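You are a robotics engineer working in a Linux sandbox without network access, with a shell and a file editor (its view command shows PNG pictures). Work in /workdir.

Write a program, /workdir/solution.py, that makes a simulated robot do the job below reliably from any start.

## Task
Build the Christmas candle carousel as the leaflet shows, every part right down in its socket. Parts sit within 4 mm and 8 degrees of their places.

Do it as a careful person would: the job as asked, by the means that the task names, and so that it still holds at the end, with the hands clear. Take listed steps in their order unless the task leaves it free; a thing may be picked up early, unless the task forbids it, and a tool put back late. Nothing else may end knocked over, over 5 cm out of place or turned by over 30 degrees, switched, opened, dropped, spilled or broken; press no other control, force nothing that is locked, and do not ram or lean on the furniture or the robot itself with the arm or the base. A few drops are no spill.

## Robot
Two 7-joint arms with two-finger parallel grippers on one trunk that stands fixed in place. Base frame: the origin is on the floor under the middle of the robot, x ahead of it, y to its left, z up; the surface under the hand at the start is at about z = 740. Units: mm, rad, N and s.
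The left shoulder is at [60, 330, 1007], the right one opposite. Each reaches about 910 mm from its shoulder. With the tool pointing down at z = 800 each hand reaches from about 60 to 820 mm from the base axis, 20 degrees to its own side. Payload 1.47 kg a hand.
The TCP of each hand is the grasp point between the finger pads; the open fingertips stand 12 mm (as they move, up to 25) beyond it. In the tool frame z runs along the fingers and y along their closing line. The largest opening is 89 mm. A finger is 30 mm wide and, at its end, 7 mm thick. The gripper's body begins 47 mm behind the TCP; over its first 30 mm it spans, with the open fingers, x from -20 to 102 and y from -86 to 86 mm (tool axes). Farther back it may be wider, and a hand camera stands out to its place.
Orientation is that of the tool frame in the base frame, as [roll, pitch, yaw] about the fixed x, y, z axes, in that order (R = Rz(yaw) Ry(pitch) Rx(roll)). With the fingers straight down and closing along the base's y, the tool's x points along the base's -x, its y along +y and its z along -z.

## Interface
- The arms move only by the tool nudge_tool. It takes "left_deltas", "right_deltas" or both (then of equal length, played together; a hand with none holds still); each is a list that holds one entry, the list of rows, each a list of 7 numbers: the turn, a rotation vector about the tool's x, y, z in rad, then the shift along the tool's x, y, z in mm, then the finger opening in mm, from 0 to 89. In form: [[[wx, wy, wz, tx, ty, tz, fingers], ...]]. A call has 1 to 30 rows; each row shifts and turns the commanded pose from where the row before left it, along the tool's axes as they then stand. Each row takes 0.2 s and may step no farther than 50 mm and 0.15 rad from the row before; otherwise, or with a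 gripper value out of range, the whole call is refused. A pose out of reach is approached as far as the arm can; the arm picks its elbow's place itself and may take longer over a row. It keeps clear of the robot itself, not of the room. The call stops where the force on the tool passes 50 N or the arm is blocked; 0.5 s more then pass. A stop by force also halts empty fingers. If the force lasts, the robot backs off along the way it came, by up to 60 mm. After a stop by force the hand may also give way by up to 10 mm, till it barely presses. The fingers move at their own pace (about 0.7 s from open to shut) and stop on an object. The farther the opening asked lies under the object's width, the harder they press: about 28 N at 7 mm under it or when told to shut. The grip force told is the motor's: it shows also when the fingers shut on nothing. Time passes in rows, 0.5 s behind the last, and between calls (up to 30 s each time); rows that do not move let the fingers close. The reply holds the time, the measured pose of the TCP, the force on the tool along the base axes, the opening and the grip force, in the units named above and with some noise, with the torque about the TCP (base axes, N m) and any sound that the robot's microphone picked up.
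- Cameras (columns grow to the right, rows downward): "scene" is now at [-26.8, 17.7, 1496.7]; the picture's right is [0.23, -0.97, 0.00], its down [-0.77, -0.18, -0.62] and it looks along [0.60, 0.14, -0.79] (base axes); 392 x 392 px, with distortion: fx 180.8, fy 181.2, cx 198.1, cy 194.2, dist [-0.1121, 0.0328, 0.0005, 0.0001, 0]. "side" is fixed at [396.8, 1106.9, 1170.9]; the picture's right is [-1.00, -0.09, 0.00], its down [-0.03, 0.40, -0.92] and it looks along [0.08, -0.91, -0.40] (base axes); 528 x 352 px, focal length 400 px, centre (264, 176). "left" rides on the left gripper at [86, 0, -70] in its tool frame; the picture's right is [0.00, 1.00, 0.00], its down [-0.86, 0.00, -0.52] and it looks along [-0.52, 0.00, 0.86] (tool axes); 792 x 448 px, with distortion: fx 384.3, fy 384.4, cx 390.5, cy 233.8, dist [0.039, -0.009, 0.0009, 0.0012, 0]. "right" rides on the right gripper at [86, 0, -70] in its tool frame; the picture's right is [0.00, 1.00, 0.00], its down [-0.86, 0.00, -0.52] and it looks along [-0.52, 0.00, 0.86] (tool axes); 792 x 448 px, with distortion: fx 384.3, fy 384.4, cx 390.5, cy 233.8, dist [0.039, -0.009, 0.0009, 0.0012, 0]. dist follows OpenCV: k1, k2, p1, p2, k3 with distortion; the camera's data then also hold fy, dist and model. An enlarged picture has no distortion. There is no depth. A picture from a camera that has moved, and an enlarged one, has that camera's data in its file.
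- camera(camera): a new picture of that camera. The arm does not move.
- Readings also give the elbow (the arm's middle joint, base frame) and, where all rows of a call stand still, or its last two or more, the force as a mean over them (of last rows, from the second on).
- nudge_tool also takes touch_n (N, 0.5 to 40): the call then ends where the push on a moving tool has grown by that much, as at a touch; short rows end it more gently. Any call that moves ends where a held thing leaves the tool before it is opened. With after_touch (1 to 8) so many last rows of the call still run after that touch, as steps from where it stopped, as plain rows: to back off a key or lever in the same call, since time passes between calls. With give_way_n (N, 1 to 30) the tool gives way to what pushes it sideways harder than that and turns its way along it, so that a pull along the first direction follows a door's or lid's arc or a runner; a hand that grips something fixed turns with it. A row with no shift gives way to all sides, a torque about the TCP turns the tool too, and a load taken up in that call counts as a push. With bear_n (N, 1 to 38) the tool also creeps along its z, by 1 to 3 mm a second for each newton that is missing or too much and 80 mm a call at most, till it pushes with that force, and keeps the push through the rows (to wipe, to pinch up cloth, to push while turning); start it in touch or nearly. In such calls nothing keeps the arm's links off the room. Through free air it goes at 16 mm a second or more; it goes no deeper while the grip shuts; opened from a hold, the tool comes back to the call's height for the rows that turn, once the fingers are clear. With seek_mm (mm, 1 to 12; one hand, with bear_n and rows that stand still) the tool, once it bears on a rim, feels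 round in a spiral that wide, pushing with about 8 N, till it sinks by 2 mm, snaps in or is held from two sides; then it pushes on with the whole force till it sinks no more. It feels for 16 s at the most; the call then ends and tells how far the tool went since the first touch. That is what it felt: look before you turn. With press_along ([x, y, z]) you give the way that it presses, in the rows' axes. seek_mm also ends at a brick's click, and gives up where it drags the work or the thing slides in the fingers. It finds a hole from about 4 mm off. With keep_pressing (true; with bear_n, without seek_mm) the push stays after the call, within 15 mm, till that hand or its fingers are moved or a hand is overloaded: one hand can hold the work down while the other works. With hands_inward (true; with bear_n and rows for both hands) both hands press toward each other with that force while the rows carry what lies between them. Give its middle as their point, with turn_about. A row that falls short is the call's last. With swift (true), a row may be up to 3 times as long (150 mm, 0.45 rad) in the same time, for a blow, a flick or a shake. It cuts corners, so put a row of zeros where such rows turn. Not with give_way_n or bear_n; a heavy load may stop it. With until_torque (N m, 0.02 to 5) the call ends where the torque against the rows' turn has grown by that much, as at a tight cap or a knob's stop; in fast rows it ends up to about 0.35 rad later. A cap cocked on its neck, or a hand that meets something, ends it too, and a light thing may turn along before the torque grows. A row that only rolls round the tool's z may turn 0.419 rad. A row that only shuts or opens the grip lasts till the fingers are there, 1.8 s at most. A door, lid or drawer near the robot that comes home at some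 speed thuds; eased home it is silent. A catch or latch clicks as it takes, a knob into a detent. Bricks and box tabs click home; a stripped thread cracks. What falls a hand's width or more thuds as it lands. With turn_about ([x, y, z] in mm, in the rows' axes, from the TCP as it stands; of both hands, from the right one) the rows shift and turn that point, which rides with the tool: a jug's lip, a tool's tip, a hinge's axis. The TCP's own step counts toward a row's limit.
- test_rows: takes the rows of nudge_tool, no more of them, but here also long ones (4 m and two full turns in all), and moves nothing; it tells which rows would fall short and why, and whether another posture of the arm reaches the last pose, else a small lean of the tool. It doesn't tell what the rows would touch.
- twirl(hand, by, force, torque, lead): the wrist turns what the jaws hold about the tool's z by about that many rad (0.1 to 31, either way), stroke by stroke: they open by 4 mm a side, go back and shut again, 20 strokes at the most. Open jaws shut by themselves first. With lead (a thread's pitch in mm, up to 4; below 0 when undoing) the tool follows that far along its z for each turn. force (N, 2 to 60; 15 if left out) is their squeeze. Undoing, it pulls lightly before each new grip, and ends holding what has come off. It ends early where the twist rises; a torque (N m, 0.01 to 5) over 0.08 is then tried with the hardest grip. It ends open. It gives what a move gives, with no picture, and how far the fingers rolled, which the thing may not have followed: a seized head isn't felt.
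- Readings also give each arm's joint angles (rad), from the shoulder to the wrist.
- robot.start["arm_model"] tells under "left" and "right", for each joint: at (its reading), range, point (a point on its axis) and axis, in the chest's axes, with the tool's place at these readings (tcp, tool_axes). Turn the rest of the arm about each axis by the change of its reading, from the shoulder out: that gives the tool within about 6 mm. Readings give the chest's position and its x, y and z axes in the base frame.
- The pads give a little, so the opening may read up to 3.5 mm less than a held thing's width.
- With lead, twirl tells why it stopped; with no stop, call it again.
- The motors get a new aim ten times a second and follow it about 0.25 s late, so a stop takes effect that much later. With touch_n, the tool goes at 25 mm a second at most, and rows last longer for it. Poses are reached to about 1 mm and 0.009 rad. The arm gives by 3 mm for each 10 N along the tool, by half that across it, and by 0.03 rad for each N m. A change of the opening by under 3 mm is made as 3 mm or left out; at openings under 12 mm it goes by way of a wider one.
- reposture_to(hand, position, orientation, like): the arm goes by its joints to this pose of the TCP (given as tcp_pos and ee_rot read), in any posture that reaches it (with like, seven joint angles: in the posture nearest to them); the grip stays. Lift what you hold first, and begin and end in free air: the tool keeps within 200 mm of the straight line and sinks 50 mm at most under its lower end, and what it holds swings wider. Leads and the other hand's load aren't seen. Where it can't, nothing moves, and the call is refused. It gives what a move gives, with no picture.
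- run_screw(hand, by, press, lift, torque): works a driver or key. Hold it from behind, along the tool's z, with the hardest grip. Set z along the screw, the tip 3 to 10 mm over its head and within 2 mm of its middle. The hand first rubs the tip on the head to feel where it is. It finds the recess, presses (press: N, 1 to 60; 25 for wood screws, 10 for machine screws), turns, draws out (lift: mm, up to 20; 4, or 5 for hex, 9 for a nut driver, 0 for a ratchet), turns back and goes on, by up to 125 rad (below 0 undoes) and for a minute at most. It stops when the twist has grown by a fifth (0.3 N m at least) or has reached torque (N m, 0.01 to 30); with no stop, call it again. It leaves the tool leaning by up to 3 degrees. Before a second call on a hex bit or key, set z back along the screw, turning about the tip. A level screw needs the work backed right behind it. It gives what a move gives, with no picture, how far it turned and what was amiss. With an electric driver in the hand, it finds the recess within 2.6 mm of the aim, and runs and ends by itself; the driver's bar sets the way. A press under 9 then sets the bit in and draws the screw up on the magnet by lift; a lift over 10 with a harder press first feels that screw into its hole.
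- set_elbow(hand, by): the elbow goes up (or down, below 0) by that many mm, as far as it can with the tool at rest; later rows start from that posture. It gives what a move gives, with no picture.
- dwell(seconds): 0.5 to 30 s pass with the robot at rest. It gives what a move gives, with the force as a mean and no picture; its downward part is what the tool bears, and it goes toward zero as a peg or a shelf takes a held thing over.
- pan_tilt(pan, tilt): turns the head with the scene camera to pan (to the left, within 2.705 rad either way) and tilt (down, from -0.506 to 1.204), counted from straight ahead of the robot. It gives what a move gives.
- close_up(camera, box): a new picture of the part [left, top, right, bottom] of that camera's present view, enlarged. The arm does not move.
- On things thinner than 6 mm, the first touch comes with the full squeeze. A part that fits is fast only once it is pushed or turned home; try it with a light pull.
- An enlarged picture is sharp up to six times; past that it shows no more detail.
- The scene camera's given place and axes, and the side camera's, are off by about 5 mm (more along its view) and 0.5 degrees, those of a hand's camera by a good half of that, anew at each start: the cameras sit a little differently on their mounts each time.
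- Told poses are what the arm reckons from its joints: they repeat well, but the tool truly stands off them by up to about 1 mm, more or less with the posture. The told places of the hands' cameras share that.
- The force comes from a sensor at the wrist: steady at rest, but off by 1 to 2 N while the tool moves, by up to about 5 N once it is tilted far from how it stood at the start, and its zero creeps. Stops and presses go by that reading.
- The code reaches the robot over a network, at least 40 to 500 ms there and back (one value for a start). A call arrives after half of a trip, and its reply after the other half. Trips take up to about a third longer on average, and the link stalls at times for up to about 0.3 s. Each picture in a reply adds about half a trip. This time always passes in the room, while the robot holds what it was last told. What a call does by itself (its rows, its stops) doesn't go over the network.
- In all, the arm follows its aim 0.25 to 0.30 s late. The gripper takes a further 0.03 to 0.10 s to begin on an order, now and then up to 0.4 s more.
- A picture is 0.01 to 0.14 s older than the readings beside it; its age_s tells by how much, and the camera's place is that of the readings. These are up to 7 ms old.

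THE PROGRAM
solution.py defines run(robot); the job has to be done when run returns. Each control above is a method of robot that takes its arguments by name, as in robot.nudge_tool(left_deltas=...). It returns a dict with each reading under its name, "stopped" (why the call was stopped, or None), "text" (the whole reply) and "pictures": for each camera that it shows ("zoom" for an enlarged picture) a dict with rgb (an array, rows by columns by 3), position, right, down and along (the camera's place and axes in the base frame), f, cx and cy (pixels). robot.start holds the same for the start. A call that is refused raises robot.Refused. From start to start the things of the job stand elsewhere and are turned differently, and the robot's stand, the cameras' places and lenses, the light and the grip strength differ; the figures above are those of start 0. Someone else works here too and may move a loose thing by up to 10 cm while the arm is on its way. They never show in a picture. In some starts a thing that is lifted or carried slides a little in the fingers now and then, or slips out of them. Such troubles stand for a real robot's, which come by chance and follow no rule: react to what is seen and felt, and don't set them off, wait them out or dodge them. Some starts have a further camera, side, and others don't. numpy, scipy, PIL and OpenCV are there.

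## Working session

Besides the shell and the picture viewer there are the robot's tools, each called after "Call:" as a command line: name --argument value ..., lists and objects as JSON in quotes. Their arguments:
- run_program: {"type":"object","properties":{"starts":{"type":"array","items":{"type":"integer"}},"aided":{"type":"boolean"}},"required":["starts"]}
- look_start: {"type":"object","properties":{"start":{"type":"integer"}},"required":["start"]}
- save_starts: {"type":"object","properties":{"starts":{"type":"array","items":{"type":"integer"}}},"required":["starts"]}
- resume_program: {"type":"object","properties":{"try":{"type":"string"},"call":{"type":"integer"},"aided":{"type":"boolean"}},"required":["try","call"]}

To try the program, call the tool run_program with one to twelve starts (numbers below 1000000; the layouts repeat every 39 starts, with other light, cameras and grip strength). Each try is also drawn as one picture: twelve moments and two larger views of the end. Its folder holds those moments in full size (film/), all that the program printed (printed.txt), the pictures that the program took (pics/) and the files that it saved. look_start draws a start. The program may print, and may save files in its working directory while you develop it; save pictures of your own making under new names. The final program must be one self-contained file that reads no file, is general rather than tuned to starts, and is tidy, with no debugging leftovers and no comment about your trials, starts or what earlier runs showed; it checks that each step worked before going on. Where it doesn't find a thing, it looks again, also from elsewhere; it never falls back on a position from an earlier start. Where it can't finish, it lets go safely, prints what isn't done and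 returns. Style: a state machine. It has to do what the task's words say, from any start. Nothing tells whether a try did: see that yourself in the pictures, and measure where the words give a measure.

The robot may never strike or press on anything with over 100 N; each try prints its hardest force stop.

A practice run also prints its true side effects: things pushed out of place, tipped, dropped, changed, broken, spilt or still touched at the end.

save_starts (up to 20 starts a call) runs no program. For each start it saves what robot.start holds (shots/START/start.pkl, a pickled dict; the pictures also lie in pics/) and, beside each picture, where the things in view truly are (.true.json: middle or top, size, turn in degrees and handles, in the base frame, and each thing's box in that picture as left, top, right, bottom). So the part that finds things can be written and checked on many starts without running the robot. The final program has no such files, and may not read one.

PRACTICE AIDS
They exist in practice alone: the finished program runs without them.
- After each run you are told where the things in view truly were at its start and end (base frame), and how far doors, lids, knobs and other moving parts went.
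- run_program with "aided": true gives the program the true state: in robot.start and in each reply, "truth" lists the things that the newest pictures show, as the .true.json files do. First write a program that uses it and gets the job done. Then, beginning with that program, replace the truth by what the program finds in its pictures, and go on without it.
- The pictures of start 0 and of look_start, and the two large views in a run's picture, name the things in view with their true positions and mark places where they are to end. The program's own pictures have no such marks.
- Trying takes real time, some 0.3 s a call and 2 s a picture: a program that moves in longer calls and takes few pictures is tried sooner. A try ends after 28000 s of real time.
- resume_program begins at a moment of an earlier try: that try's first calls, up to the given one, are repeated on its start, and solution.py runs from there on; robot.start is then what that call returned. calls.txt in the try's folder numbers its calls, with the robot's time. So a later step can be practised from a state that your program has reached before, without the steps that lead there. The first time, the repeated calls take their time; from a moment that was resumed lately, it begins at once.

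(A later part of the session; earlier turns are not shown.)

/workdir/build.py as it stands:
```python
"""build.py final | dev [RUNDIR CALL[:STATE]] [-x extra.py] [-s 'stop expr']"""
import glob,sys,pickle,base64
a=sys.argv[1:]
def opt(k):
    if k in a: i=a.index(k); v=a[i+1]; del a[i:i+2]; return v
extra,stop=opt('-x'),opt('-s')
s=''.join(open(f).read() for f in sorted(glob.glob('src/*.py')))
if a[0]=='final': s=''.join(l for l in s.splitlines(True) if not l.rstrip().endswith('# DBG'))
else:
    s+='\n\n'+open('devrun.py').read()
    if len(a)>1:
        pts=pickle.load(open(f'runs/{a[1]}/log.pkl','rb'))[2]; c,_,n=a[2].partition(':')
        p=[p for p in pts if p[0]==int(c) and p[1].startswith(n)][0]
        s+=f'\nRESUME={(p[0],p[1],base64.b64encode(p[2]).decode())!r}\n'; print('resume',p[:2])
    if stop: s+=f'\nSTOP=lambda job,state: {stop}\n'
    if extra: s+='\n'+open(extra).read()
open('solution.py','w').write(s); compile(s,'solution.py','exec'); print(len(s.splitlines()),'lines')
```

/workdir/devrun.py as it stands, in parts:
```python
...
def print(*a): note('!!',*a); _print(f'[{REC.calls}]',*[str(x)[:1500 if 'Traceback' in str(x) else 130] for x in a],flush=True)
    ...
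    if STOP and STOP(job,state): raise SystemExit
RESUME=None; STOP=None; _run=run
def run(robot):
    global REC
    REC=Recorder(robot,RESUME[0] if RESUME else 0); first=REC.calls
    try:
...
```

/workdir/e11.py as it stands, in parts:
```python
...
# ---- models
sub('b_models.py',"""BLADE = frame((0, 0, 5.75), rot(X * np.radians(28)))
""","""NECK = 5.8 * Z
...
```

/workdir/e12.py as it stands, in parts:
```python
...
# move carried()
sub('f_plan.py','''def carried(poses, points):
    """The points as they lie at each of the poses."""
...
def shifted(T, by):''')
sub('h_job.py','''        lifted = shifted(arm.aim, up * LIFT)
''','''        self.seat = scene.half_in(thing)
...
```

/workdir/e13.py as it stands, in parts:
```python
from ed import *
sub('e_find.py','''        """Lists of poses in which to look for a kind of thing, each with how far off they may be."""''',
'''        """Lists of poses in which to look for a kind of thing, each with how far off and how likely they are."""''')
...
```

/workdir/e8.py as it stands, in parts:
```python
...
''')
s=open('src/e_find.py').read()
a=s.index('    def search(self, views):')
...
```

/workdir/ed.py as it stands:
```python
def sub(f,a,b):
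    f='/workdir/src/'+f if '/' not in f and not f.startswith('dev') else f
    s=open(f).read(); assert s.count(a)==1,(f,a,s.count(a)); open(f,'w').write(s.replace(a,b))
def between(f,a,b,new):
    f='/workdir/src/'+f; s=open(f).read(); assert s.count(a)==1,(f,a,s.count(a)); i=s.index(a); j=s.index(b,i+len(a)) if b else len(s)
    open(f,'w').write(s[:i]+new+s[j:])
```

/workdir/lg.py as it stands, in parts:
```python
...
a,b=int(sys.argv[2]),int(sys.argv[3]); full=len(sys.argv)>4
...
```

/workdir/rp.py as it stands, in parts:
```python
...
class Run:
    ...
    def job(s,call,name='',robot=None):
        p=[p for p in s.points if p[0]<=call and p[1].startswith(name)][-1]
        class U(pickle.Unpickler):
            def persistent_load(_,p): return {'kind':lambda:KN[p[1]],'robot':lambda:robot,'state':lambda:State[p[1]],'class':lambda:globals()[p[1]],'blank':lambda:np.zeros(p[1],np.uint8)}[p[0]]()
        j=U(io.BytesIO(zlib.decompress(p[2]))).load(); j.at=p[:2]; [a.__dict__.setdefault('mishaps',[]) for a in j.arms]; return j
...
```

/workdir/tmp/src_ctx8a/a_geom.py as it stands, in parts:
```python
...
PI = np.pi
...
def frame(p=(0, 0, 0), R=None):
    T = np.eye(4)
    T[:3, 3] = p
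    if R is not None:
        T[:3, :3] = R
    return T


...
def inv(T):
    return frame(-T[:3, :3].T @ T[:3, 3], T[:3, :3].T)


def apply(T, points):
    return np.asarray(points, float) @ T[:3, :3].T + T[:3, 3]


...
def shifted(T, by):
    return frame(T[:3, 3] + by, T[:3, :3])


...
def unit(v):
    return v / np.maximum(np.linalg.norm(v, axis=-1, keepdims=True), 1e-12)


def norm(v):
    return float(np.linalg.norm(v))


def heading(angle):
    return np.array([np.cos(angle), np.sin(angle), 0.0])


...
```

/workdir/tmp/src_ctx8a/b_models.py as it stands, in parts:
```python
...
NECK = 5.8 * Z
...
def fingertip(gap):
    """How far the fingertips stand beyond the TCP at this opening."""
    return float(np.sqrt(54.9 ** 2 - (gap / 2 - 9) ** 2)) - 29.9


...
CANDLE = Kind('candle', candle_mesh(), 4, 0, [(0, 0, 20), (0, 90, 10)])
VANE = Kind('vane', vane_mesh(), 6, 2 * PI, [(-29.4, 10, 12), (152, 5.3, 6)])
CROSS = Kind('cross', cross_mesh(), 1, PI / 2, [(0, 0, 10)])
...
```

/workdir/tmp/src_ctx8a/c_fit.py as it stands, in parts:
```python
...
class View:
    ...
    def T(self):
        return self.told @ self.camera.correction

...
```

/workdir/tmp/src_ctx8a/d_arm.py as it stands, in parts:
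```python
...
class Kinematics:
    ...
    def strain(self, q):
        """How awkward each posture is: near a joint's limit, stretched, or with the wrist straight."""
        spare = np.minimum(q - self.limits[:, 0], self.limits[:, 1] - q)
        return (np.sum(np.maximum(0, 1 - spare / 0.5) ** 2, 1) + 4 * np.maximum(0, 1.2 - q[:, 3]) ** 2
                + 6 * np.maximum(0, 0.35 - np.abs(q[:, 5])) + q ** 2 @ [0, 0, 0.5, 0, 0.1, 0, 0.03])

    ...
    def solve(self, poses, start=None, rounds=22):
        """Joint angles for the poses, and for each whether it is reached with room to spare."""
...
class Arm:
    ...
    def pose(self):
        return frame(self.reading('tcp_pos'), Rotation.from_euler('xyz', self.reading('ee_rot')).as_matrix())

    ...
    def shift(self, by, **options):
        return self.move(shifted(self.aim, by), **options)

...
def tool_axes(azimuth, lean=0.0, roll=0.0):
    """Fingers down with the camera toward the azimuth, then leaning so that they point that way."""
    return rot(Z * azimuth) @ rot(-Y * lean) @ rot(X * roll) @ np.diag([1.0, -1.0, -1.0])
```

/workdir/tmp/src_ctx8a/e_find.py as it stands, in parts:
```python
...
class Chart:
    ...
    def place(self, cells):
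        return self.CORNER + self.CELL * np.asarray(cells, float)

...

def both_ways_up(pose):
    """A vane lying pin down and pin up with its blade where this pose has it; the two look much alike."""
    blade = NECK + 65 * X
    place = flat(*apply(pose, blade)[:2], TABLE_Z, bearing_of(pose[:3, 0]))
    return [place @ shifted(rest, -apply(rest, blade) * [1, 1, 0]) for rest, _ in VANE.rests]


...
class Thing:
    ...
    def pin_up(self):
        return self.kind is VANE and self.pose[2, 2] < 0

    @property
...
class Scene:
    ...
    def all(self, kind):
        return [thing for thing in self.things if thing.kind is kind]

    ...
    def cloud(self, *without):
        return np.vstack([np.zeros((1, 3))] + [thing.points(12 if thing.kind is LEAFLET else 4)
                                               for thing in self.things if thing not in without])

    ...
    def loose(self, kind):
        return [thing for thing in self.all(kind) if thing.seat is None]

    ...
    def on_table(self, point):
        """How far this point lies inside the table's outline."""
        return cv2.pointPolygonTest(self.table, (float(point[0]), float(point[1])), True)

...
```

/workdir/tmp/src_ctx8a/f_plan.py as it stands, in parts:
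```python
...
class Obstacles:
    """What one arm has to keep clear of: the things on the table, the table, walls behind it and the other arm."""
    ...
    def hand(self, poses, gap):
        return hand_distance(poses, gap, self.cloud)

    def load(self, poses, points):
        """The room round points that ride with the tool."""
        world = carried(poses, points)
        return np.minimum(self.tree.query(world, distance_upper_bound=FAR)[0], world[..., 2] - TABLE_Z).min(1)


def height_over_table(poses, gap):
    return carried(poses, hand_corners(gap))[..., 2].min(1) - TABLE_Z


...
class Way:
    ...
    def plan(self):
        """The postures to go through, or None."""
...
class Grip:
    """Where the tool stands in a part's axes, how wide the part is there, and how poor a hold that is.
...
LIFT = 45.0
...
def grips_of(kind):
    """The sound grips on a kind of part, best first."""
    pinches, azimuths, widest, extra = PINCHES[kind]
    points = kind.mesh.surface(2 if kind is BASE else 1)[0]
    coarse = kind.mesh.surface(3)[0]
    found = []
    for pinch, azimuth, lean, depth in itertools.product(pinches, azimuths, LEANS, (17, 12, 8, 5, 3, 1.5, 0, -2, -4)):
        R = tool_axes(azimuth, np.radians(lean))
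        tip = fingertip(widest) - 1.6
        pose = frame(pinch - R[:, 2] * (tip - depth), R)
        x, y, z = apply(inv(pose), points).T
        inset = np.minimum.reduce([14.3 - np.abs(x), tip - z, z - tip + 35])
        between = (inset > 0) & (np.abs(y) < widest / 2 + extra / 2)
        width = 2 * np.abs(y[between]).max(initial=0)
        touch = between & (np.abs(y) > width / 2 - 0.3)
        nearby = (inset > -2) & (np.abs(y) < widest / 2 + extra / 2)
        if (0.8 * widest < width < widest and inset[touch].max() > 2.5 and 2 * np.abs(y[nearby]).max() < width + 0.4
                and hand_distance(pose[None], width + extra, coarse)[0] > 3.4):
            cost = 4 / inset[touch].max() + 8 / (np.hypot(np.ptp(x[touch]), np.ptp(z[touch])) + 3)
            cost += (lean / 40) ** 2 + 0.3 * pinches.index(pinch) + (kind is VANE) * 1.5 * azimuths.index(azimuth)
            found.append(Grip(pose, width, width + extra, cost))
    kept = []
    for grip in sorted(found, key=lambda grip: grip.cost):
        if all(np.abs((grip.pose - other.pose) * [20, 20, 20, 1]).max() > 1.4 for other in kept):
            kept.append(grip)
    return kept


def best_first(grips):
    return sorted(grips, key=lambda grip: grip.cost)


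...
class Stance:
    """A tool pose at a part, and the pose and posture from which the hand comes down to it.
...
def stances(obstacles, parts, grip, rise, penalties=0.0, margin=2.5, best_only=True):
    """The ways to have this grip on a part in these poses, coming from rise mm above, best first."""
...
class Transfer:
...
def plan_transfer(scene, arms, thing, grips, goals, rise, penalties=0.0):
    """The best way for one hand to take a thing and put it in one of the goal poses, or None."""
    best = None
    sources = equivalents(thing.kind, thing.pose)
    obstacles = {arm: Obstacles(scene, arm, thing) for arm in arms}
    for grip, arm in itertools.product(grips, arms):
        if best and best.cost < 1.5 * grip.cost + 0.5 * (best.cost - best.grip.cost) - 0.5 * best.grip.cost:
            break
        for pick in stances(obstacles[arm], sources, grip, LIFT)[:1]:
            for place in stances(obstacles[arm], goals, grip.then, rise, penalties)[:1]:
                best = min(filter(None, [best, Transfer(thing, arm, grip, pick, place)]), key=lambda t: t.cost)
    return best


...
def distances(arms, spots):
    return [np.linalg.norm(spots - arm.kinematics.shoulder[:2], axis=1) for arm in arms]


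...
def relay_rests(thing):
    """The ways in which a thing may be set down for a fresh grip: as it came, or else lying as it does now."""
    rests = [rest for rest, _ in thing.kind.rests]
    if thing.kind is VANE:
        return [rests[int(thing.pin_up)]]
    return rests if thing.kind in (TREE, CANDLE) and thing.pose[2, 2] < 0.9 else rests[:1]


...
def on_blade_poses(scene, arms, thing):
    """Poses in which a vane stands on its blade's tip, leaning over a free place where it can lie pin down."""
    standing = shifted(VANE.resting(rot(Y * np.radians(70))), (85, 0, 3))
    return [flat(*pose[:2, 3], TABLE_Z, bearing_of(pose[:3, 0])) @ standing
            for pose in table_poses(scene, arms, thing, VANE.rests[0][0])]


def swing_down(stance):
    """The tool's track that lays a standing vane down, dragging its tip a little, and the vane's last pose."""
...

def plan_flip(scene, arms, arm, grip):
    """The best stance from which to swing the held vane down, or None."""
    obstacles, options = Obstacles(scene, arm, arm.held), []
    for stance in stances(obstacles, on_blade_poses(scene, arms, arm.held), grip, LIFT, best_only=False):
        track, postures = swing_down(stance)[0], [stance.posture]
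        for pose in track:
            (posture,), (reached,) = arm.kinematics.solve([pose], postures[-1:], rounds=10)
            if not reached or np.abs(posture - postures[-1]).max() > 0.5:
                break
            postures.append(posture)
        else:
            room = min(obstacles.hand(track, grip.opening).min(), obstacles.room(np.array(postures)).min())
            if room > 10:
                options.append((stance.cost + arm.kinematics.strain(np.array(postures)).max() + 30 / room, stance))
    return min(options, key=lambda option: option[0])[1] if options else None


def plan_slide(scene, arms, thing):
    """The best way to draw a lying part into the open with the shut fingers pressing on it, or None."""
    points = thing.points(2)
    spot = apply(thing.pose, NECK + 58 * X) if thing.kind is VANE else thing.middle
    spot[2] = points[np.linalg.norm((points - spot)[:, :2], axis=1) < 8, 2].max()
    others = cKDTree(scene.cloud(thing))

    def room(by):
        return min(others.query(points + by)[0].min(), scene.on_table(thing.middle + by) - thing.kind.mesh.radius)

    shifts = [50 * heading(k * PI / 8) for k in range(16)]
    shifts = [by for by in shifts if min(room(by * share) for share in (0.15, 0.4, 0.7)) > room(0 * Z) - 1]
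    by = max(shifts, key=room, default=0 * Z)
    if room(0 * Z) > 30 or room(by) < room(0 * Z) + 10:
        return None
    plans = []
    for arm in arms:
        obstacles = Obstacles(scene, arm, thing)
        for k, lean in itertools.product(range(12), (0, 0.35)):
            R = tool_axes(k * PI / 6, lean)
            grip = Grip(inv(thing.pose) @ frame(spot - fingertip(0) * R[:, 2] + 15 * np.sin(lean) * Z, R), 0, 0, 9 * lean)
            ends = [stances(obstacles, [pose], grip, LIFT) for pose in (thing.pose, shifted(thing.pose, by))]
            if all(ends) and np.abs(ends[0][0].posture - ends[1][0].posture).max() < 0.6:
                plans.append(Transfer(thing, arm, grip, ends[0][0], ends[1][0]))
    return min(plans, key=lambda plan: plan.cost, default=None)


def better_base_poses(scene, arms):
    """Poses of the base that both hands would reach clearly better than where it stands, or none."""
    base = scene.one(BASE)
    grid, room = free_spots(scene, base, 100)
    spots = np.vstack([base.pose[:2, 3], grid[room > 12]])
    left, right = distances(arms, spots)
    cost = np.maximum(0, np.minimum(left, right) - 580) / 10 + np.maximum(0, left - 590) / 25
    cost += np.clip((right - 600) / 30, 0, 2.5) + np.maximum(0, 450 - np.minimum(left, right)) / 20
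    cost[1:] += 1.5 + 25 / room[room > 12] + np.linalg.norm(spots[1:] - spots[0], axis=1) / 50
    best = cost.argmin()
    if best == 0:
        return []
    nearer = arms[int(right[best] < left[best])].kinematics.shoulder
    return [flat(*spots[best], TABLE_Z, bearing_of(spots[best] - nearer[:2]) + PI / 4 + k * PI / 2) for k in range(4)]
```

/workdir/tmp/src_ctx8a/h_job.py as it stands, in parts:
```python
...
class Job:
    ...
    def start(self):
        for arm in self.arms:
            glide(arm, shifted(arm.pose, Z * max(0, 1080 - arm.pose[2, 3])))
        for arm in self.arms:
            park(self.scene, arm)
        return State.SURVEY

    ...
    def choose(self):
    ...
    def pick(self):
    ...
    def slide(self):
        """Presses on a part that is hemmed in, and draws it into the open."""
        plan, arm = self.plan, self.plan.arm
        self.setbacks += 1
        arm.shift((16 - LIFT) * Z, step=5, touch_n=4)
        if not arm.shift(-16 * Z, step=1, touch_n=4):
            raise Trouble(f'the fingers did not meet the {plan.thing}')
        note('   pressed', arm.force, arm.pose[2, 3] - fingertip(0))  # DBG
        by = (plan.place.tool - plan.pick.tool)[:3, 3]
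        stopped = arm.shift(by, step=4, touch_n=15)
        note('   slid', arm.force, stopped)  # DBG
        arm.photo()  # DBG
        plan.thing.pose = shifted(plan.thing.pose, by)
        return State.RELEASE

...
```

```bash
cd /workdir && cat > e14.py <<'EOF'
from ed import *
sub('b_models.py',"[(-29.4, 10, 12), (152, 5.3, 6)])","[(-29.4, 10, 12), (-85.7, -9.5, 12), (152, 5.3, 6)])")
sub('f_plan.py',"return [rests[int(thing.pin_up)]]","return rests[-1:] if thing.pin_up else rests[:1]")
sub('e_find.py',"self.kind is VANE and self.pose[2, 2] < 0\n","self.kind is VANE and self.pose[2, 2] < -0.3\n")
sub('e_find.py','''def both_ways_up(pose):
    """A vane lying pin down and pin up with its blade where this pose has it; the two look much alike."""''','''def vane_rests(pose):
    """A vane in each of its rests with its blade where this pose has it; they look much alike."""''')
s=open('src/e_find.py').read().replace('both_ways_up','vane_rests'); open('src/e_find.py','w').write(s)
between('f_plan.py','def plan_slide(','def better_base_poses','''def slide_shifts(scene, arms, thing):
    """The free ways over the table for a lying part, those first that end in the open and within easy reach."""
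    points, others = thing.points(3), cKDTree(scene.cloud(thing))

    def room(by):
        clear = others.query(points + by, distance_upper_bound=40)[0].min()
        return min(40, clear, scene.on_table(thing.middle + by) - thing.kind.mesh.radius)

    def merit(by):
        far = np.min(distances(arms, (thing.middle + by)[None, :2]))
        return room(by) - 0.3 * max(0, far - 680) - 0.05 * norm(by)

    shifts = [length * heading(k * PI / 8) for length in (50, 100, 150) for k in range(16)]
    least = min(room(0 * Z) - 1, 8)
    free = [by for by in shifts if all(room(d * unit(by)) > least for d in np.arange(8, norm(by), 12))]
    return sorted(free, key=merit, reverse=True)


def plan_slide(scene, arms, thing):
    """The best way to press on a lying part with the shut fingers and draw it to a better place, or None."""
    points = thing.points(2)
    spot = apply(thing.pose, NECK + 58 * X) if thing.kind is VANE else thing.middle
    spot[2] = points[np.linalg.norm((points - spot)[:, :2], axis=1) < 10, 2].max()
    starts = []
    for arm in arms:
        obstacles = Obstacles(scene, arm, thing)
        for k, lean in itertools.product(range(12), (0, 0.35, 0.7, 1.0)):
            R = tool_axes(k * PI / 6, lean)
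            grip = Grip(inv(thing.pose) @ frame(spot - R @ (-14 * (lean > 0), 0, fingertip(0)), R), 0, 0, 9 * lean)
            starts += [(obstacles, grip, start) for start in stances(obstacles, [thing.pose], grip, LIFT)]
    for by in slide_shifts(scene, arms, thing)[:8]:
        plans = [Transfer(thing, obstacles.arm, grip, start, end) for obstacles, grip, start in starts
                 for end in stances(obstacles, [shifted(thing.pose, by)], grip, LIFT)
                 if np.abs(start.posture - end.posture).max() < 1
                 and obstacles.hand(np.linspace(start.tool, end.tool, 12), 0).min() > 2.5]
        if plans:
            return min(plans, key=lambda plan: plan.cost)
    return None


''')
sub('h_job.py','''        """Presses on a part that is hemmed in, and draws it into the open."""''','''        """Presses on a part that cannot be gripped as it lies, which lays it flat, and draws it to a better place."""''')
sub('h_job.py','''        if not arm.shift(-16 * Z, step=1, touch_n=4):''','''        if not arm.shift(-height_over_table(arm.aim[None], 0)[0] * Z, step=1, touch_n=4):''')
EOF
python e14.py && grep -n "def plan_slide" -A3 src/f_plan.py && grep -n "^def better_base" src/f_plan.py && cat > t49.py <<'EOF'
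from rp import *
import time
for run,c in (('028_start60',688),('028_start64',663)):
    R=Run(run); job=R.job(c,'CHOOSE'); t0=time.time(); job.choose(); p=job.plan
    print(job.errand,p.arm.side,round(p.cost,1),p.grip.cost/9,(p.place.tool-p.pick.tool)[:3,3],p.pick.tool[:3,3],p.pick.posture,p.place.posture,round(time.time()-t0))
EOF
python t49.py
```

```text
459:def plan_slide(scene, arms, thing):
460-    """The best way to press on a lying part with the shut fingers and draw it to a better place, or None."""
461-    points = thing.points(2)
462-    spot = apply(thing.pose, NECK + 58 * X) if thing.kind is VANE else thing.middle
481:def better_base_poses(scene, arms):
State.SLIDE right 0.1 0.0 [46.19 19.13  0.  ] [ 622.38 -461.59  792.57] [-0.23  0.5   0.    1.75  0.    0.89 -0.23] [-0.18  0.63  0.    1.53  0.    0.98 -0.18] 3
State.SLIDE right 11.8 1.0 [-138.58   57.4     0.  ] [ 887.72 -130.87  775.92] [ 0.51  1.28 -0.51  1.04 -0.08 -0.05  0.67] [ 0.94  1.01 -0.53  1.67  0.75 -0.33  0.01] 1
```

```bash
cd /workdir && cat > e15.py <<'EOF'
from ed import *
between('f_plan.py','def plan_flip(','def slide_shifts','''def track_cost(obstacles, track, posture, gap, margin):
    """How awkward it is for the hand to follow a track from this posture; infinite if it cannot."""
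    kinematics, postures = obstacles.arm.kinematics, [posture]
    for pose in track:
        (posture,), (reached,) = kinematics.solve([pose], postures[-1:], rounds=10)
        if not reached or np.abs(posture - postures[-1]).max() > 0.5:
            return np.inf
        postures.append(posture)
    room = min(obstacles.hand(track, gap).min(), obstacles.room(np.array(postures)).min())
    return kinematics.strain(np.array(postures)).max() + 30 / room if room > margin else np.inf


def plan_flip(scene, arms, arm, grip):
    """The best stance from which to swing the held vane down, or None."""
    obstacles = Obstacles(scene, arm, arm.held)
    options = stances(obstacles, on_blade_poses(scene, arms, arm.held), grip, LIFT, best_only=False)
    for stance in options:
        stance.cost += track_cost(obstacles, swing_down(stance)[0], stance.posture, grip.opening, 10)
    return cheapest(options)


''')
between('f_plan.py','''    for by in slide_shifts(scene, arms, thing)[:8]:''','def better_base_poses','''    starts.sort(key=lambda entry: entry[1].cost + entry[2].cost)
    for by in slide_shifts(scene, arms, thing)[:8]:
        plans = []
        for obstacles, grip, start in starts[:16]:
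            track = np.linspace(start.tool, shifted(start.tool, by), 12)
            end = Stance(0, shifted(start.part, by), track[-1], None, None,
                         track_cost(obstacles, track, start.posture, 0, 2.5))
            plans.append(Transfer(thing, obstacles.arm, grip, start, end))
        if cheapest(plans):
            return cheapest(plans)
    return None


''')
sub('f_plan.py','''def best_first(grips):
    return sorted(grips, key=lambda grip: grip.cost)
''','''def best_first(options):
    return sorted(options, key=lambda option: option.cost)


def cheapest(options):
    return next(iter(best_first(option for option in options if option and option.cost < np.inf)), None)
''')
sub('f_plan.py','''best = min(filter(None, [best, Transfer(thing, arm, grip, pick, place)]), key=lambda t: t.cost)''','''best = cheapest([best, Transfer(thing, arm, grip, pick, place)])''')
sub('f_plan.py','''for grip in sorted(found, key=lambda grip: grip.cost):''','''for grip in best_first(found):''')
EOF
python e15.py && python t49.py
```

```text
State.SLIDE right 1.1 0.0 [46.19 19.13  0.  ] [ 622.38 -461.59  792.57] [-0.23  0.5   0.    1.75  0.    0.89 -0.23] None 4
State.SLIDE right 14.7 1.0 [-138.58   57.4     0.  ] [ 887.72 -130.87  775.92] [ 0.51  1.28 -0.51  1.04 -0.08 -0.05  0.67] None 2
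```

```bash
cd /workdir && cat > t50.py <<'EOF'
from rp import *
R=Run('028_start64'); job=R.job(663,'CHOOSE'); scene=job.scene; thing=scene.loose(VANE)[0]; arm=job.arms[1]
spot=apply(thing.pose, NECK + 58 * X); spot[2]+=1; print(spot, arm.kinematics.shoulder)
ob=Obstacles(scene,arm,thing)
for lean in (0.5,0.6,0.7,0.8,0.9,1.0):
  for k in (-1,0,1,2):
    Rr=tool_axes(k*PI/6,lean); T=frame(spot - Rr @ (-14, 0, fingertip(0)), Rr)
    q,ok=arm.kinematics.solve([T]); print(lean,k,round(norm(T[:3,3]-247*T[:3,2]-arm.kinematics.shoulder)),ok,q[0],height_over_table(T[None],0),[round(s.cost,1) for s in stances(ob,[thing.pose],Grip(inv(thing.pose)@T,0,0,0),LIFT)])
EOF
python t50.py
```

```text
[ 900.57 -130.87  749.55] [  60.13 -330.11 1007.1 ]
0.5 -1 782 [False] [ 0.34  1.52 -0.17  0.56 -0.2   1.19  0.92] [9.42] []
0.5 0 750 [False] [ 0.28  1.24 -0.06  0.79 -0.1   0.7   0.34] [9.42] []
0.5 1 752 [False] [ 0.17  1.24  0.07  0.77  0.13  0.72 -0.42] [9.42] []
0.5 2 788 [False] [ 0.12  1.54  0.18  0.56  0.21  1.26 -0.98] [9.42] []
0.6 -1 767 [False] [ 0.4   1.27 -0.19  0.66 -0.33  0.89  1.06] [9.31] []
0.6 0 727 [False] [ 0.28  1.43 -0.07  0.56 -0.14  0.63  0.38] [9.31] []
0.6 1 730 [False] [ 0.18  1.44  0.09  0.56  0.18  0.66 -0.47] [9.31] []
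0.6 2 774 [False] [ 0.09  1.52  0.2   0.56  0.29  1.1  -1.06] [9.31] []
0.7 -1 754 [False] [ 0.43  1.27 -0.22  0.75 -0.44  0.78  1.18] [9.21] []
0.7 0 706 [False] [ 0.28  1.44 -0.1   0.56 -0.21  0.49  0.46] [9.21] []
0.7 1 709 [False] [ 0.17  1.42  0.12  0.58  0.26  0.5  -0.56] [9.21] []
0.7 2 762 [False] [ 0.1   1.68  0.21  0.56  0.38  1.1  -1.12] [9.21] []
0.8 -1 743 [False] [ 0.45  1.28 -0.25  0.81 -0.57  0.7   1.32] [9.11] []
0.8 0 688 [ True] [ 0.3   1.38 -0.14  0.72 -0.34  0.28  0.62] [9.11] [np.float64(1.5)]
0.8 1 691 [ True] [ 0.16  1.4   0.15  0.68  0.41  0.34 -0.73] [9.11] [np.float64(1.4)]
0.8 2 751 [False] [ 0.08  1.66  0.27  0.56  0.46  1.01 -1.22] [9.11] []
0.9 -1 733 [False] [ 0.48  1.28 -0.28  0.86 -0.72  0.65  1.48] [9.01] []
0.9 0 672 [ True] [ 0.37  1.36 -0.31  0.86 -0.35  0.1   0.77] [9.01] [np.float64(2.2)]
0.9 1 676 [ True] [ 0.1   1.36  0.31  0.82  0.49  0.16 -0.95] [9.01] [np.float64(2.0)]
0.9 2 743 [False] [-0.03  1.3   0.28  0.8   0.69  0.73 -1.5 ] [9.01] []
1.0 -1 726 [False] [ 0.44  1.51 -0.28  0.56 -0.82  0.74  1.54] [8.92] []
1.0 0 659 [ True] [ 0.5   1.41 -0.56  0.94 -0.02 -0.07  0.69] [8.92] [np.float64(2.4)]
1.0 1 663 [ True] [-0.05  1.41  0.62  0.92  0.22 -0.01 -0.97] [8.92] [np.float64(2.7)]
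1.0 2 737 [False] [ 0.02  1.54  0.28  0.56  0.78  0.82 -1.54] [8.92] []
```

```bash
cd /workdir && python - <<'EOF'
from ed import *
sub('f_plan.py',"itertools.product(range(12), (0, 0.35, 0.7, 1.0))","itertools.product(range(12), np.arange(7) * 0.2)")
sub('./build.py','''    if len(a)>1:
        pts=pickle.load(open(f'runs/{a[1]}/log.pkl','rb'))[2]; c,_,n=a[2].partition(':')
        p=[p for p in pts if p[0]==int(c) and p[1].startswith(n)][0]
        s+=f'\\nRESUME={(p[0],p[1],base64.b64encode(p[2]).decode())!r}\\n'; print('resume',p[:2])
''','''    for r,c in zip(a[1::2],a[2::2]):
        first,log,pts,_=pickle.load(open(f'runs/{r}/log.pkl','rb')); c,_,n=c.partition(':')
        p=[p for p in pts if p[0]==int(c) and p[1].startswith(n)][0]
        t=[e[2]['time_s'] for e in log[:p[0]-first] if not isinstance(e[2],str) and 'time_s' in e[2]][-1]
        s+=f'\\nRESUMES[{t}]={(p[0],p[1],base64.b64encode(p[2]).decode())!r}\\n'; print('resume',p[:2],t)
''')
sub('./devrun.py','''RESUME=None; STOP=None; _run=run
def run(robot):
    global REC
''','''RESUMES={}; STOP=None; _run=run
def run(robot):
    global REC
    RESUME=RESUMES[min(RESUMES,key=lambda t:abs(t-robot.start.get('time_s',0)))] if RESUMES else None
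''')
EOF
python t49.py; python lg.py 028_start60 686 689 | cut -c1-200; python lg.py 028_start64 661 664 | cut -c1-200;  python build.py dev 028_start60 688:CHOOSE 028_start64 663:CHOOSE; tail -3 runs/028_start60/calls.txt | cut -c1-150; sed -n 686,690p runs/028_start60/calls.txt | cut -c1-150
```

```text
State.SLIDE right 1.1 0.0 [46.19 19.13  0.  ] [ 622.38 -461.59  792.57] [-0.23  0.5   0.    1.75  0.    0.89 -0.23] None 4
State.SLIDE right 11.6 0.8 [-138.58   57.4     0.  ] [ 893.95 -134.7   777.98] [ 0.16  1.27  0.13  0.79  0.42  0.36 -0.71] None 2
686 nudge_tool {'right_deltas': (2, [0.0, 0.0, 0.0, 0.0, 0.0, 0.0], 15.900000000000006)} | [552.7, 17.3, 980.4] [3.086, 0.061, 1.595] F [-0.4, 0.3, -0.4] [-0.04, -0.06, 0.01] 16.1 0.0 None
687 nudge_tool {'right_deltas': (4, [0.0, 0.0, 0.0, -2.35, -0.0, -38.43], 15.900000000000006)} | [550.9, 17.1, 1018.6] [3.086, 0.061, 1.595] F [-0.3, 0.2, -0.6] [-0.04, -0.03, 0.01] 16.1 0.0 None
688 close_up {'camera': 'right', 'box': [0, 0, 792, 448]} | None None F None None None None None
689 nudge_tool {'right_deltas': (2, [0.0, 0.0, 0.0, 0.0, 0.0, 0.0], 16.1)} | [551.0, 17.2, 1018.6] [3.086, 0.061, 1.595] F [-0.2, 0.3, -0.6] [-0.05, -0.02, 0.02] 16.1 0.0 None
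661 nudge_tool {'left_deltas': (2, [0.0, 0.0, 0.0, 0.0, 0.0, 0.0], 15.900000000000006)} | [585.0, 140.1, 980.4] [-3.08, 0.032, 0.272] F [-0.1, 0.1, 0.6] [0.01, 0.01, 0.01] 15.9 0.0 None
662 nudge_tool {'left_deltas': (4, [0.0, 0.0, 0.0, -1.14, -0.0, -38.48], 15.900000000000006)} | [585.2, 138.4, 1018.7] [-3.08, 0.032, 0.272] F [-0.2, 0.3, 0.1] [-0.04, -0.01, 0.01] 15.9 0.1 None
663 close_up {'camera': 'left', 'box': [0, 0, 792, 448]} | None None F None None None None None
664 nudge_tool {'left_deltas': (2, [0.0, 0.0, 0.0, 0.0, 0.0, 0.0], 15.900000000000006)} | [585.2, 138.6, 1018.7] [-3.08, 0.032, 0.272] F [-0.3, 0.2, 0.5] [-0.01, -0.03, 0.01] 15.9 0.0 None
resume (688, 'CHOOSE') 1176.9
resume (663, 'CHOOSE') 1213.8
2440 lines
917 1749.8 s reposture_to
918 1750.0 s close_up
919 1776.0 s reposture_to
686 1175.3 s nudge_tool
687 1176.9 s nudge_tool
688 1177.0 s close_up
689 1182.4 s nudge_tool
690 1184.9 s nudge_tool
```

```bash
cd /workdir && python - <<'EOF'
from ed import *
sub('./build.py',"""t=[e[2]['time_s'] for e in log[:p[0]-first] if not isinstance(e[2],str) and 'time_s' in e[2]][-1]""","""e=log[p[0]-first-1][2]; t=e.get('time_s') or float(sum(e['pictures']['zoom']['position']))""")
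sub('./devrun.py',"""abs(t-robot.start.get('time_s',0))""","""abs(t-(robot.start.get('time_s') or sum(robot.start['pictures']['zoom']['position'])))""")
EOF
python build.py dev 028_start60 688:CHOOSE 028_start64 663:CHOOSE
```

```text
resume (688, 'CHOOSE') 1735.6999999999998
resume (663, 'CHOOSE') 1915.9
2440 lines
```

Call:
resume_program --try "028_start60" --call 688

```text
start 60: the program ran to its end; ended at 1416 s after 106 calls; force stops 0; side effects: none; picture: runs/029_start60/film.png
truly, at the start (base frame, mm): carousel base middle [623.0, 100.0, 761.0], turned -97.0 degrees; carousel post middle [705.0, 425.0, 814.0], turned -101.0 degrees; small red candle middle [658.0, 434.0, 783.0], turned -101.0 degrees; carousel post middle [697.0, 379.0, 814.0], turned -101.0 degrees; small red candle middle [649.0, 388.0, 783.0], turned -101.0 degrees; carousel post middle [688.0, 334.0, 814.0], turned -101.0 degrees; small red candle middle [641.0, 343.0, 783.0], turned -101.0 degrees; carousel post middle [680.0, 289.0, 814.0], turned -101.0 degrees; small red candle middle [633.0, 298.0, 783.0], turned -101.0 degrees; carousel turntable middle [432.0, 217.0, 832.0], turned 175.0 degrees; little fir tree middle [425.0, 98.0, 769.0], turned 170.0 degrees; little fir tree middle [444.0, -145.0, 769.0], turned 82.0 degrees; little fir tree middle [435.0, -76.0, 769.0], turned 157.0 degrees; carousel cross middle [504.0, 471.0, 746.0], turned -58.0 degrees; carousel hub middle [462.0, -236.0, 750.0], turned 72.0 degrees; carousel vane middle [589.0, -396.0, 746.0], turned 7.0 degrees
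truly, at the end (base frame, mm): carousel base middle [556.0, 45.0, 761.0], turned -105.0 degrees; carousel post middle [496.0, 11.0, 829.0], turned 164.0 degrees; small red candle middle [474.0, 67.0, 798.0], turned 64.0 degrees; carousel post middle [521.0, 105.0, 829.0], turned -135.0 degrees; small red candle middle [638.0, 23.0, 798.0], turned -177.0 degrees; carousel post middle [615.0, 80.0, 829.0], turned -165.0 degrees; small red candle middle [578.0, 128.0, 798.0], turned -84.0 degrees; carousel post middle [590.0, -15.0, 829.0], turned 180.0 degrees; small red candle middle [534.0, -37.0, 798.0], turned 174.0 degrees; carousel turntable middle [556.0, 45.0, 852.0], turned 167.0 degrees; little fir tree middle [549.0, 15.0, 819.0], turned -157.0 degrees; little fir tree middle [533.0, 66.0, 820.0], turned -165.0 degrees; little fir tree middle [586.0, 54.0, 820.0], turned -130.0 degrees; carousel cross middle [556.0, 45.0, 890.0], turned -105.0 degrees; carousel hub middle [555.0, 44.0, 941.0], turned 91.0 degrees; carousel vane middle [615.0, 80.0, 951.0], turned 31.0 degrees
[709] RELEASE: the vane at [658, -442, 752] is not where it was
[794] The carousel is built.
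```

Call:
resume_program --try "028_start64" --call 663

```text
start 64: the program ran to its end; ended at 1230 s after 7 calls; force stops 0; side effects: none; picture: runs/030_start64/film.png
truly, at the start (base frame, mm): carousel base middle [655.0, 128.0, 761.0], turned 169.0 degrees; carousel post middle [700.0, 482.0, 814.0], turned -65.0 degrees; small red candle middle [657.0, 462.0, 783.0], turned -65.0 degrees; carousel post middle [720.0, 440.0, 814.0], turned -65.0 degrees; small red candle middle [676.0, 420.0, 783.0], turned -65.0 degrees; carousel post middle [739.0, 398.0, 814.0], turned -65.0 degrees; small red candle middle [695.0, 378.0, 783.0], turned -65.0 degrees; carousel post middle [758.0, 357.0, 814.0], turned -65.0 degrees; small red candle middle [715.0, 336.0, 783.0], turned -65.0 degrees; carousel turntable middle [464.0, 337.0, 837.0], turned -86.0 degrees; little fir tree middle [437.0, 138.0, 769.0], turned 69.0 degrees; little fir tree middle [502.0, -72.0, 769.0], turned -70.0 degrees; little fir tree middle [398.0, -169.0, 769.0], turned 43.0 degrees; carousel cross middle [520.0, 514.0, 746.0], turned -41.0 degrees; carousel hub middle [458.0, 23.0, 750.0], turned 161.0 degrees; carousel vane middle [487.0, -179.0, 746.0], turned -104.0 degrees
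truly, at the end (base frame, mm): carousel base middle [612.0, 152.0, 761.0], turned 177.0 degrees; carousel post middle [566.0, 203.0, 829.0], turned -92.0 degrees; small red candle middle [697.0, 148.0, 798.0], turned -22.0 degrees; carousel post middle [663.0, 198.0, 829.0], turned -139.0 degrees; small red candle middle [528.0, 156.0, 798.0], turned 116.0 degrees; carousel post middle [658.0, 101.0, 829.0], turned 72.0 degrees; small red candle middle [616.0, 237.0, 798.0], turned 87.0 degrees; carousel post middle [561.0, 106.0, 829.0], turned -90.0 degrees; small red candle middle [608.0, 67.0, 798.0], turned -100.0 degrees; carousel turntable middle [612.0, 151.0, 852.0], turned -105.0 degrees; little fir tree middle [590.0, 130.0, 819.0], turned -32.0 degrees; little fir tree middle [643.0, 143.0, 819.0], turned -57.0 degrees; little fir tree middle [604.0, 181.0, 820.0], turned 158.0 degrees; carousel cross middle [612.0, 152.0, 890.0], turned -93.0 degrees; carousel hub middle [613.0, 150.0, 941.0], turned -165.0 degrees; carousel vane middle [679.0, 168.0, 952.0], turned 15.0 degrees
[693] PICK: the right hand did not arrive: out of reach
[695] Traceback (most recent call last):
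  File "solution.py", line 2432, in run
    while state is not State.DONE: checkpoint(job,state); state=job.step(state)
                                                                ~~~~~~~~^^^^^^^
  File "solution.py", line 2089, in step
    return getattr(self, state.name.lower())()
           ~~~~~~~~~~~~~~~~~~~~~~~~~~~~~~~~~^^
  File "solution.py", line 2123, in survey
    self.look_again()
    ~~~~~~~~~~~~~~~^^
  File "solution.py", line 2113, in look_again
    views = look_over_table(scene, self.arms, max(0, self.setbacks - 1))
  File "solution.py", line 1869, in look_over_table
    travel(scene, arm, pose, postures[0], None if arm.held else 14)
    ~~~~~~^^^^^^^^^^^^^^^^^^^^^^^^^^^^^^^^^^^^^^^^^^^^^^^^^^^^^^^^^
  File "solution.py", line 1819, in travel
    park(scene, arm.other)
    ~~~~^^^^^^^^^^^^^^^^^^
  File "solution.py", line 1854, in park
    travel(scene, arm, pose, arm.kinematics.solve([pose])[0][0], None if arm.held else 14)
    ~~~~~~^^^^^^^^^^^^^^^^^^^^^^^^^^^^^^^^^^^^^^^^^^^^^^^^^^^^^^^^^^^^^^^^^^^^^^^^^^^^^^^^
  File "solution.py", line 1819, in travel
    park(scene, arm.other)
    ~~~~^^^^^^^^^^^^^^^^^^
  File "solution.py", line 1854, in park
    travel(scene, arm, pose, arm.kinematics.solve([pose])[0][0], None if arm.held else 14)
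    ~~~~~~^^^^^^^^^^^^^^^^^^^^^^^^^^^^^^^^^^^^^^^^^^^^^^^^^^^^^^^^^^^^^^^^^^^^^^^^^^^^^^^^
  File "solution.py", line 1819, in travel
    park(scene, arm.other)
    ~~~~^^^^^^^^^^^^^^^^^
```

```bash
cd /workdir; head -20 runs/030_start64/notes.txt | cut -c1-200; python - <<'EOF'
from rp import *
R=Run('028_start64','030_start64')
first,log,pts,_=pickle.load(open('runs/030_start64/log.pkl','rb')); print(first,len(log),[p[:2] for p in pts])
for n,kw,r in log:
    print(n,{k:(np.round(v,2).tolist() if k in('position','like') else v if k=='hand' else '') for k,v in kw.items()}, r if isinstance(r,str) else [r.get(k) for k in ('right_tcp_pos','right_joint angles','left_tcp_pos','stopped')])
EOF
cat runs/029_start60/notes.txt | grep -v -e travel -e settle | head -30 | cut -c1-170
```

```text
[688] CHOOSE t=1177 real=0
[688] PICK t=1177 real=4
   plan vane at [612, -462, 752] right SLIDE 0 lean 75 cost 1.1
   refused it found no way there; nothing moved
!! PICK: the right hand did not arrive: out of reach
[693] RECOVER t=1226 real=14
[695] SURVEY t=1230 real=16
!! Traceback (most recent call last):
  File "solution.py", line 2432, in run
    while state is not State.DONE: checkpoint(job,state); state=job.step(state)
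                                                                ~~~~~~~~^^^^^^^
  File "solution.py", line 2089, in step
    return getattr(self, state.name.lower())()
           ~~~~~~~~~~~~~~~~~~~~~~~~~~~~~~~~~^^
  File "solution.py", line 2123, in survey
    self.look_again()
    ~~~~~~~~~~~~~~~^^
  File "solution.py", line 2113, in look_again
    views = look_over_table(scene, self.arms, max(0, self.setbacks - 1))
  File "solution.py", line 1869, in look_over_table
688 7 [(688, 'CHOOSE'), (688, 'PICK'), (693, 'RECOVER'), (695, 'SURVEY')]
nudge_tool {'right_deltas': ''} [[330.3, -419.7, 1130.2], [-0.307, -0.62, -0.01, 2.121, -0.002, 1.639, -0.316], [585.2, 138.7, 1018.6], None]
reposture_to {'hand': 'right', 'position': [503.54, -266.59, 1139.02], 'like': [0.17, -0.08, -0.01, 1.64, -0.04, 1.58, -0.63], 'orientation': ''} [[503.6, -267.7, 1139.0], [0.147, -0.084, 0.016, 1.644, -0.04, 1.571, -0.632], [584.7, 138.7, 1018.7], None]
reposture_to {'hand': 'right', 'position': [551.06, 17.33, 1063.77], 'like': [0.65, 0.46, -0.01, 1.16, -0.08, 1.52, -0.94], 'orientation': ''} it found no way there; nothing moved
nudge_tool {'right_deltas': ''} [[556.2, 9.6, 1066.8], [0.445, 0.45, 0.264, 1.176, -0.178, 1.504, -0.894], [585.8, 145.4, 1017.2], None]
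nudge_tool {'right_deltas': ''} [[554.4, 14.9, 1064.8], [0.457, 0.463, 0.264, 1.162, -0.183, 1.511, -0.878], [586.2, 148.7, 1014.9], None]
nudge_tool {'left_deltas': ''} [[554.3, 15.2, 1064.8], [0.456, 0.463, 0.265, 1.164, -0.182, 1.51, -0.878], [586.3, 148.5, 1015.2], None]
nudge_tool {'left_deltas': '', 'touch_n': ''} [[555.5, 17.1, 1074.6], [0.433, 0.442, 0.276, 1.176, -0.152, 1.484, -0.892], [586.7, 149.4, 1030.4], "stopped in row 4 (left hand): the force on the tool changed by as much as was asked (hand on the other arm); the commanded pose now lies on the row's line, as far along as the tool got"]
[688] CHOOSE t=1177 real=0
[688] PICK t=1177 real=4
   plan vane at [612, -462, 752] right SLIDE 0 lean 75 cost 1.1
   found vane at [612, -462, 752] [0.3  0.76 0.36] [-0.8  0.4 -0.3] z 744.01 0.85 0.94 638
[698] SLIDE t=1195 real=16
   pressed [-0.5  1.1  1.8] 750.1427290200106
   slid [-0.4  0.2 -0.1] None
[703] RELEASE t=1208 real=27
   found vane at [658, -442, 752] [-10.11  -5.71   0.48] [-0.4 -0.1  0.2] z 744.49 0.11 0.02 626
!! RELEASE: the vane at [658, -442, 752] is not where it was
[709] RECOVER t=1214 real=33
[711] SURVEY t=1219 real=37
   review vane at [658, -442, 752] [ 2.4  3.7 11.3] 0.04 0.0
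   review tree at [585, 54, 818] [0.3 0.2 1.3] 0.79 0.66
   review tree at [549, 15, 819] [-0.2 -0.1 -0.6] 0.6 0.8
   review tree at [534, 66, 817] [0.2 0.2 3.2] 0.74 0.69
   scene leaflet at [933, 105, 870]; base at [557, 45, 760]; turntable at [556, 45, 851]*; cross at [556, 45, 889]*; post rack at [669, 360, 749]; vane rack at [645, -208
[741] CHOOSE t=1267 real=111
[741] PICK t=1267 real=112
   plan vane at [609, -477, 747] right CARRY 7.9 lean 0 cost 4.5
   found vane at [609, -477, 747] [ 0.51 -1.88 -0.89] [ 0.2 -0.7  0.2] z 752.97 0.84 0.93 397
   down [-0.12  0.86  1.  ] [0.6 0.9 0.1] None
   grip 7.9 7.9 28.3 [0.6 1.  0.1]
   lifted 7.9 [ 0.7  0.5 -0.1] 0.2
   hold [-0.52  0.05 -0.53] [-0.3  0.5  1. ] 0.89 0.8 0.93 118
[754] CARRY t=1316 real=149
[757] INSERT t=1321 real=154
   slid? 0.85 0.74 0.85 0.74 [-0.1 -0.1  0.2]
   hold [ 0.31 -0.01 -0.41] [-0.2 -0.  -0.3] 0.85 0.74 0.93 117
   found hub at [555, 45, 941] [ 0.03 -0.56  0.86] [-0.1  0.1 -0. ] z 931.6 0.94 1.0 163
```

```bash
cd /workdir && python - <<'EOF'
from rp import *
st=pickle.load(open('runs/030_start64/log.pkl','rb'))[3]; print([k for k in st], st.get('time_s'), list(st['pictures']))
EOF
grep -h refused runs/02[5-8]*/notes.txt | sort | uniq -c; grep -h "posture" runs/02[5-8]*/notes.txt | wc -l;  grep -h "posture" runs/02[78]*/notes.txt | head -20
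```

```text
['stopped', 'text', 'time_s', 'left_tcp_pos', 'left_ee_rot', 'left_force', 'left_ft_torque', 'left_finger_gap', 'left_grasp_force', 'left_joint angles', 'left_elbow', 'right_tcp_pos', 'right_ee_rot', 'right_force', 'right_ft_torque', 'right_finger_gap', 'right_grasp_force', 'right_joint angles', 'right_elbow', 'chest position', 'chest axes', 'head pan, tilt', '1.01 times; it has an f, cx and cy of its own', 'pictures', 'arm_model'] 1214.1 ['zoom']
      8    refused it found no way there; nothing moved
133
   posture [-0.24 -0.    0.24  0.   -0.   -0.   -0.  ]
   posture [-0.2  -0.    0.19 -0.    0.01 -0.   -0.02]
   posture [-0.2  0.   0.2 -0.   0.  -0.  -0. ]
   posture [-0.22 -0.    0.22  0.    0.   -0.   -0.  ]
   posture [ 0.2  -0.   -0.2  -0.   -0.01  0.    0.01]
   posture [-0.15 -0.    0.15  0.    0.   -0.   -0.  ]
   posture [ 0.21  0.   -0.21 -0.    0.01  0.01 -0.  ]
   posture [-0.17  0.    0.17 -0.   -0.    0.    0.  ]
   posture [-0.35  0.01  0.34 -0.01  0.01  0.01 -0.  ]
   posture [-0.2  -0.    0.2   0.   -0.01  0.    0.  ]
   posture [-0.27  0.    0.28 -0.   -0.02  0.    0.02]
   posture [-0.15 -0.    0.15 -0.    0.02  0.   -0.01]
   posture [ 0.2  0.  -0.2 -0.   0.   0.  -0. ]
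   posture [ 0.15 -0.   -0.15  0.   -0.   -0.    0.  ]
   posture [ 0.21 -0.01 -0.2   0.   -0.01 -0.    0.01]
   posture [ 0.16 -0.   -0.15  0.   -0.01  0.    0.  ]
   posture [-0.18  0.    0.18 -0.   -0.    0.   -0.  ]
   posture [-0.21 -0.    0.22  0.01 -0.   -0.01  0.  ]
   posture [ 0.16 -0.   -0.16  0.   -0.01 -0.    0.01]
   posture [-0.21  0.    0.21  0.   -0.02 -0.    0.01]
```

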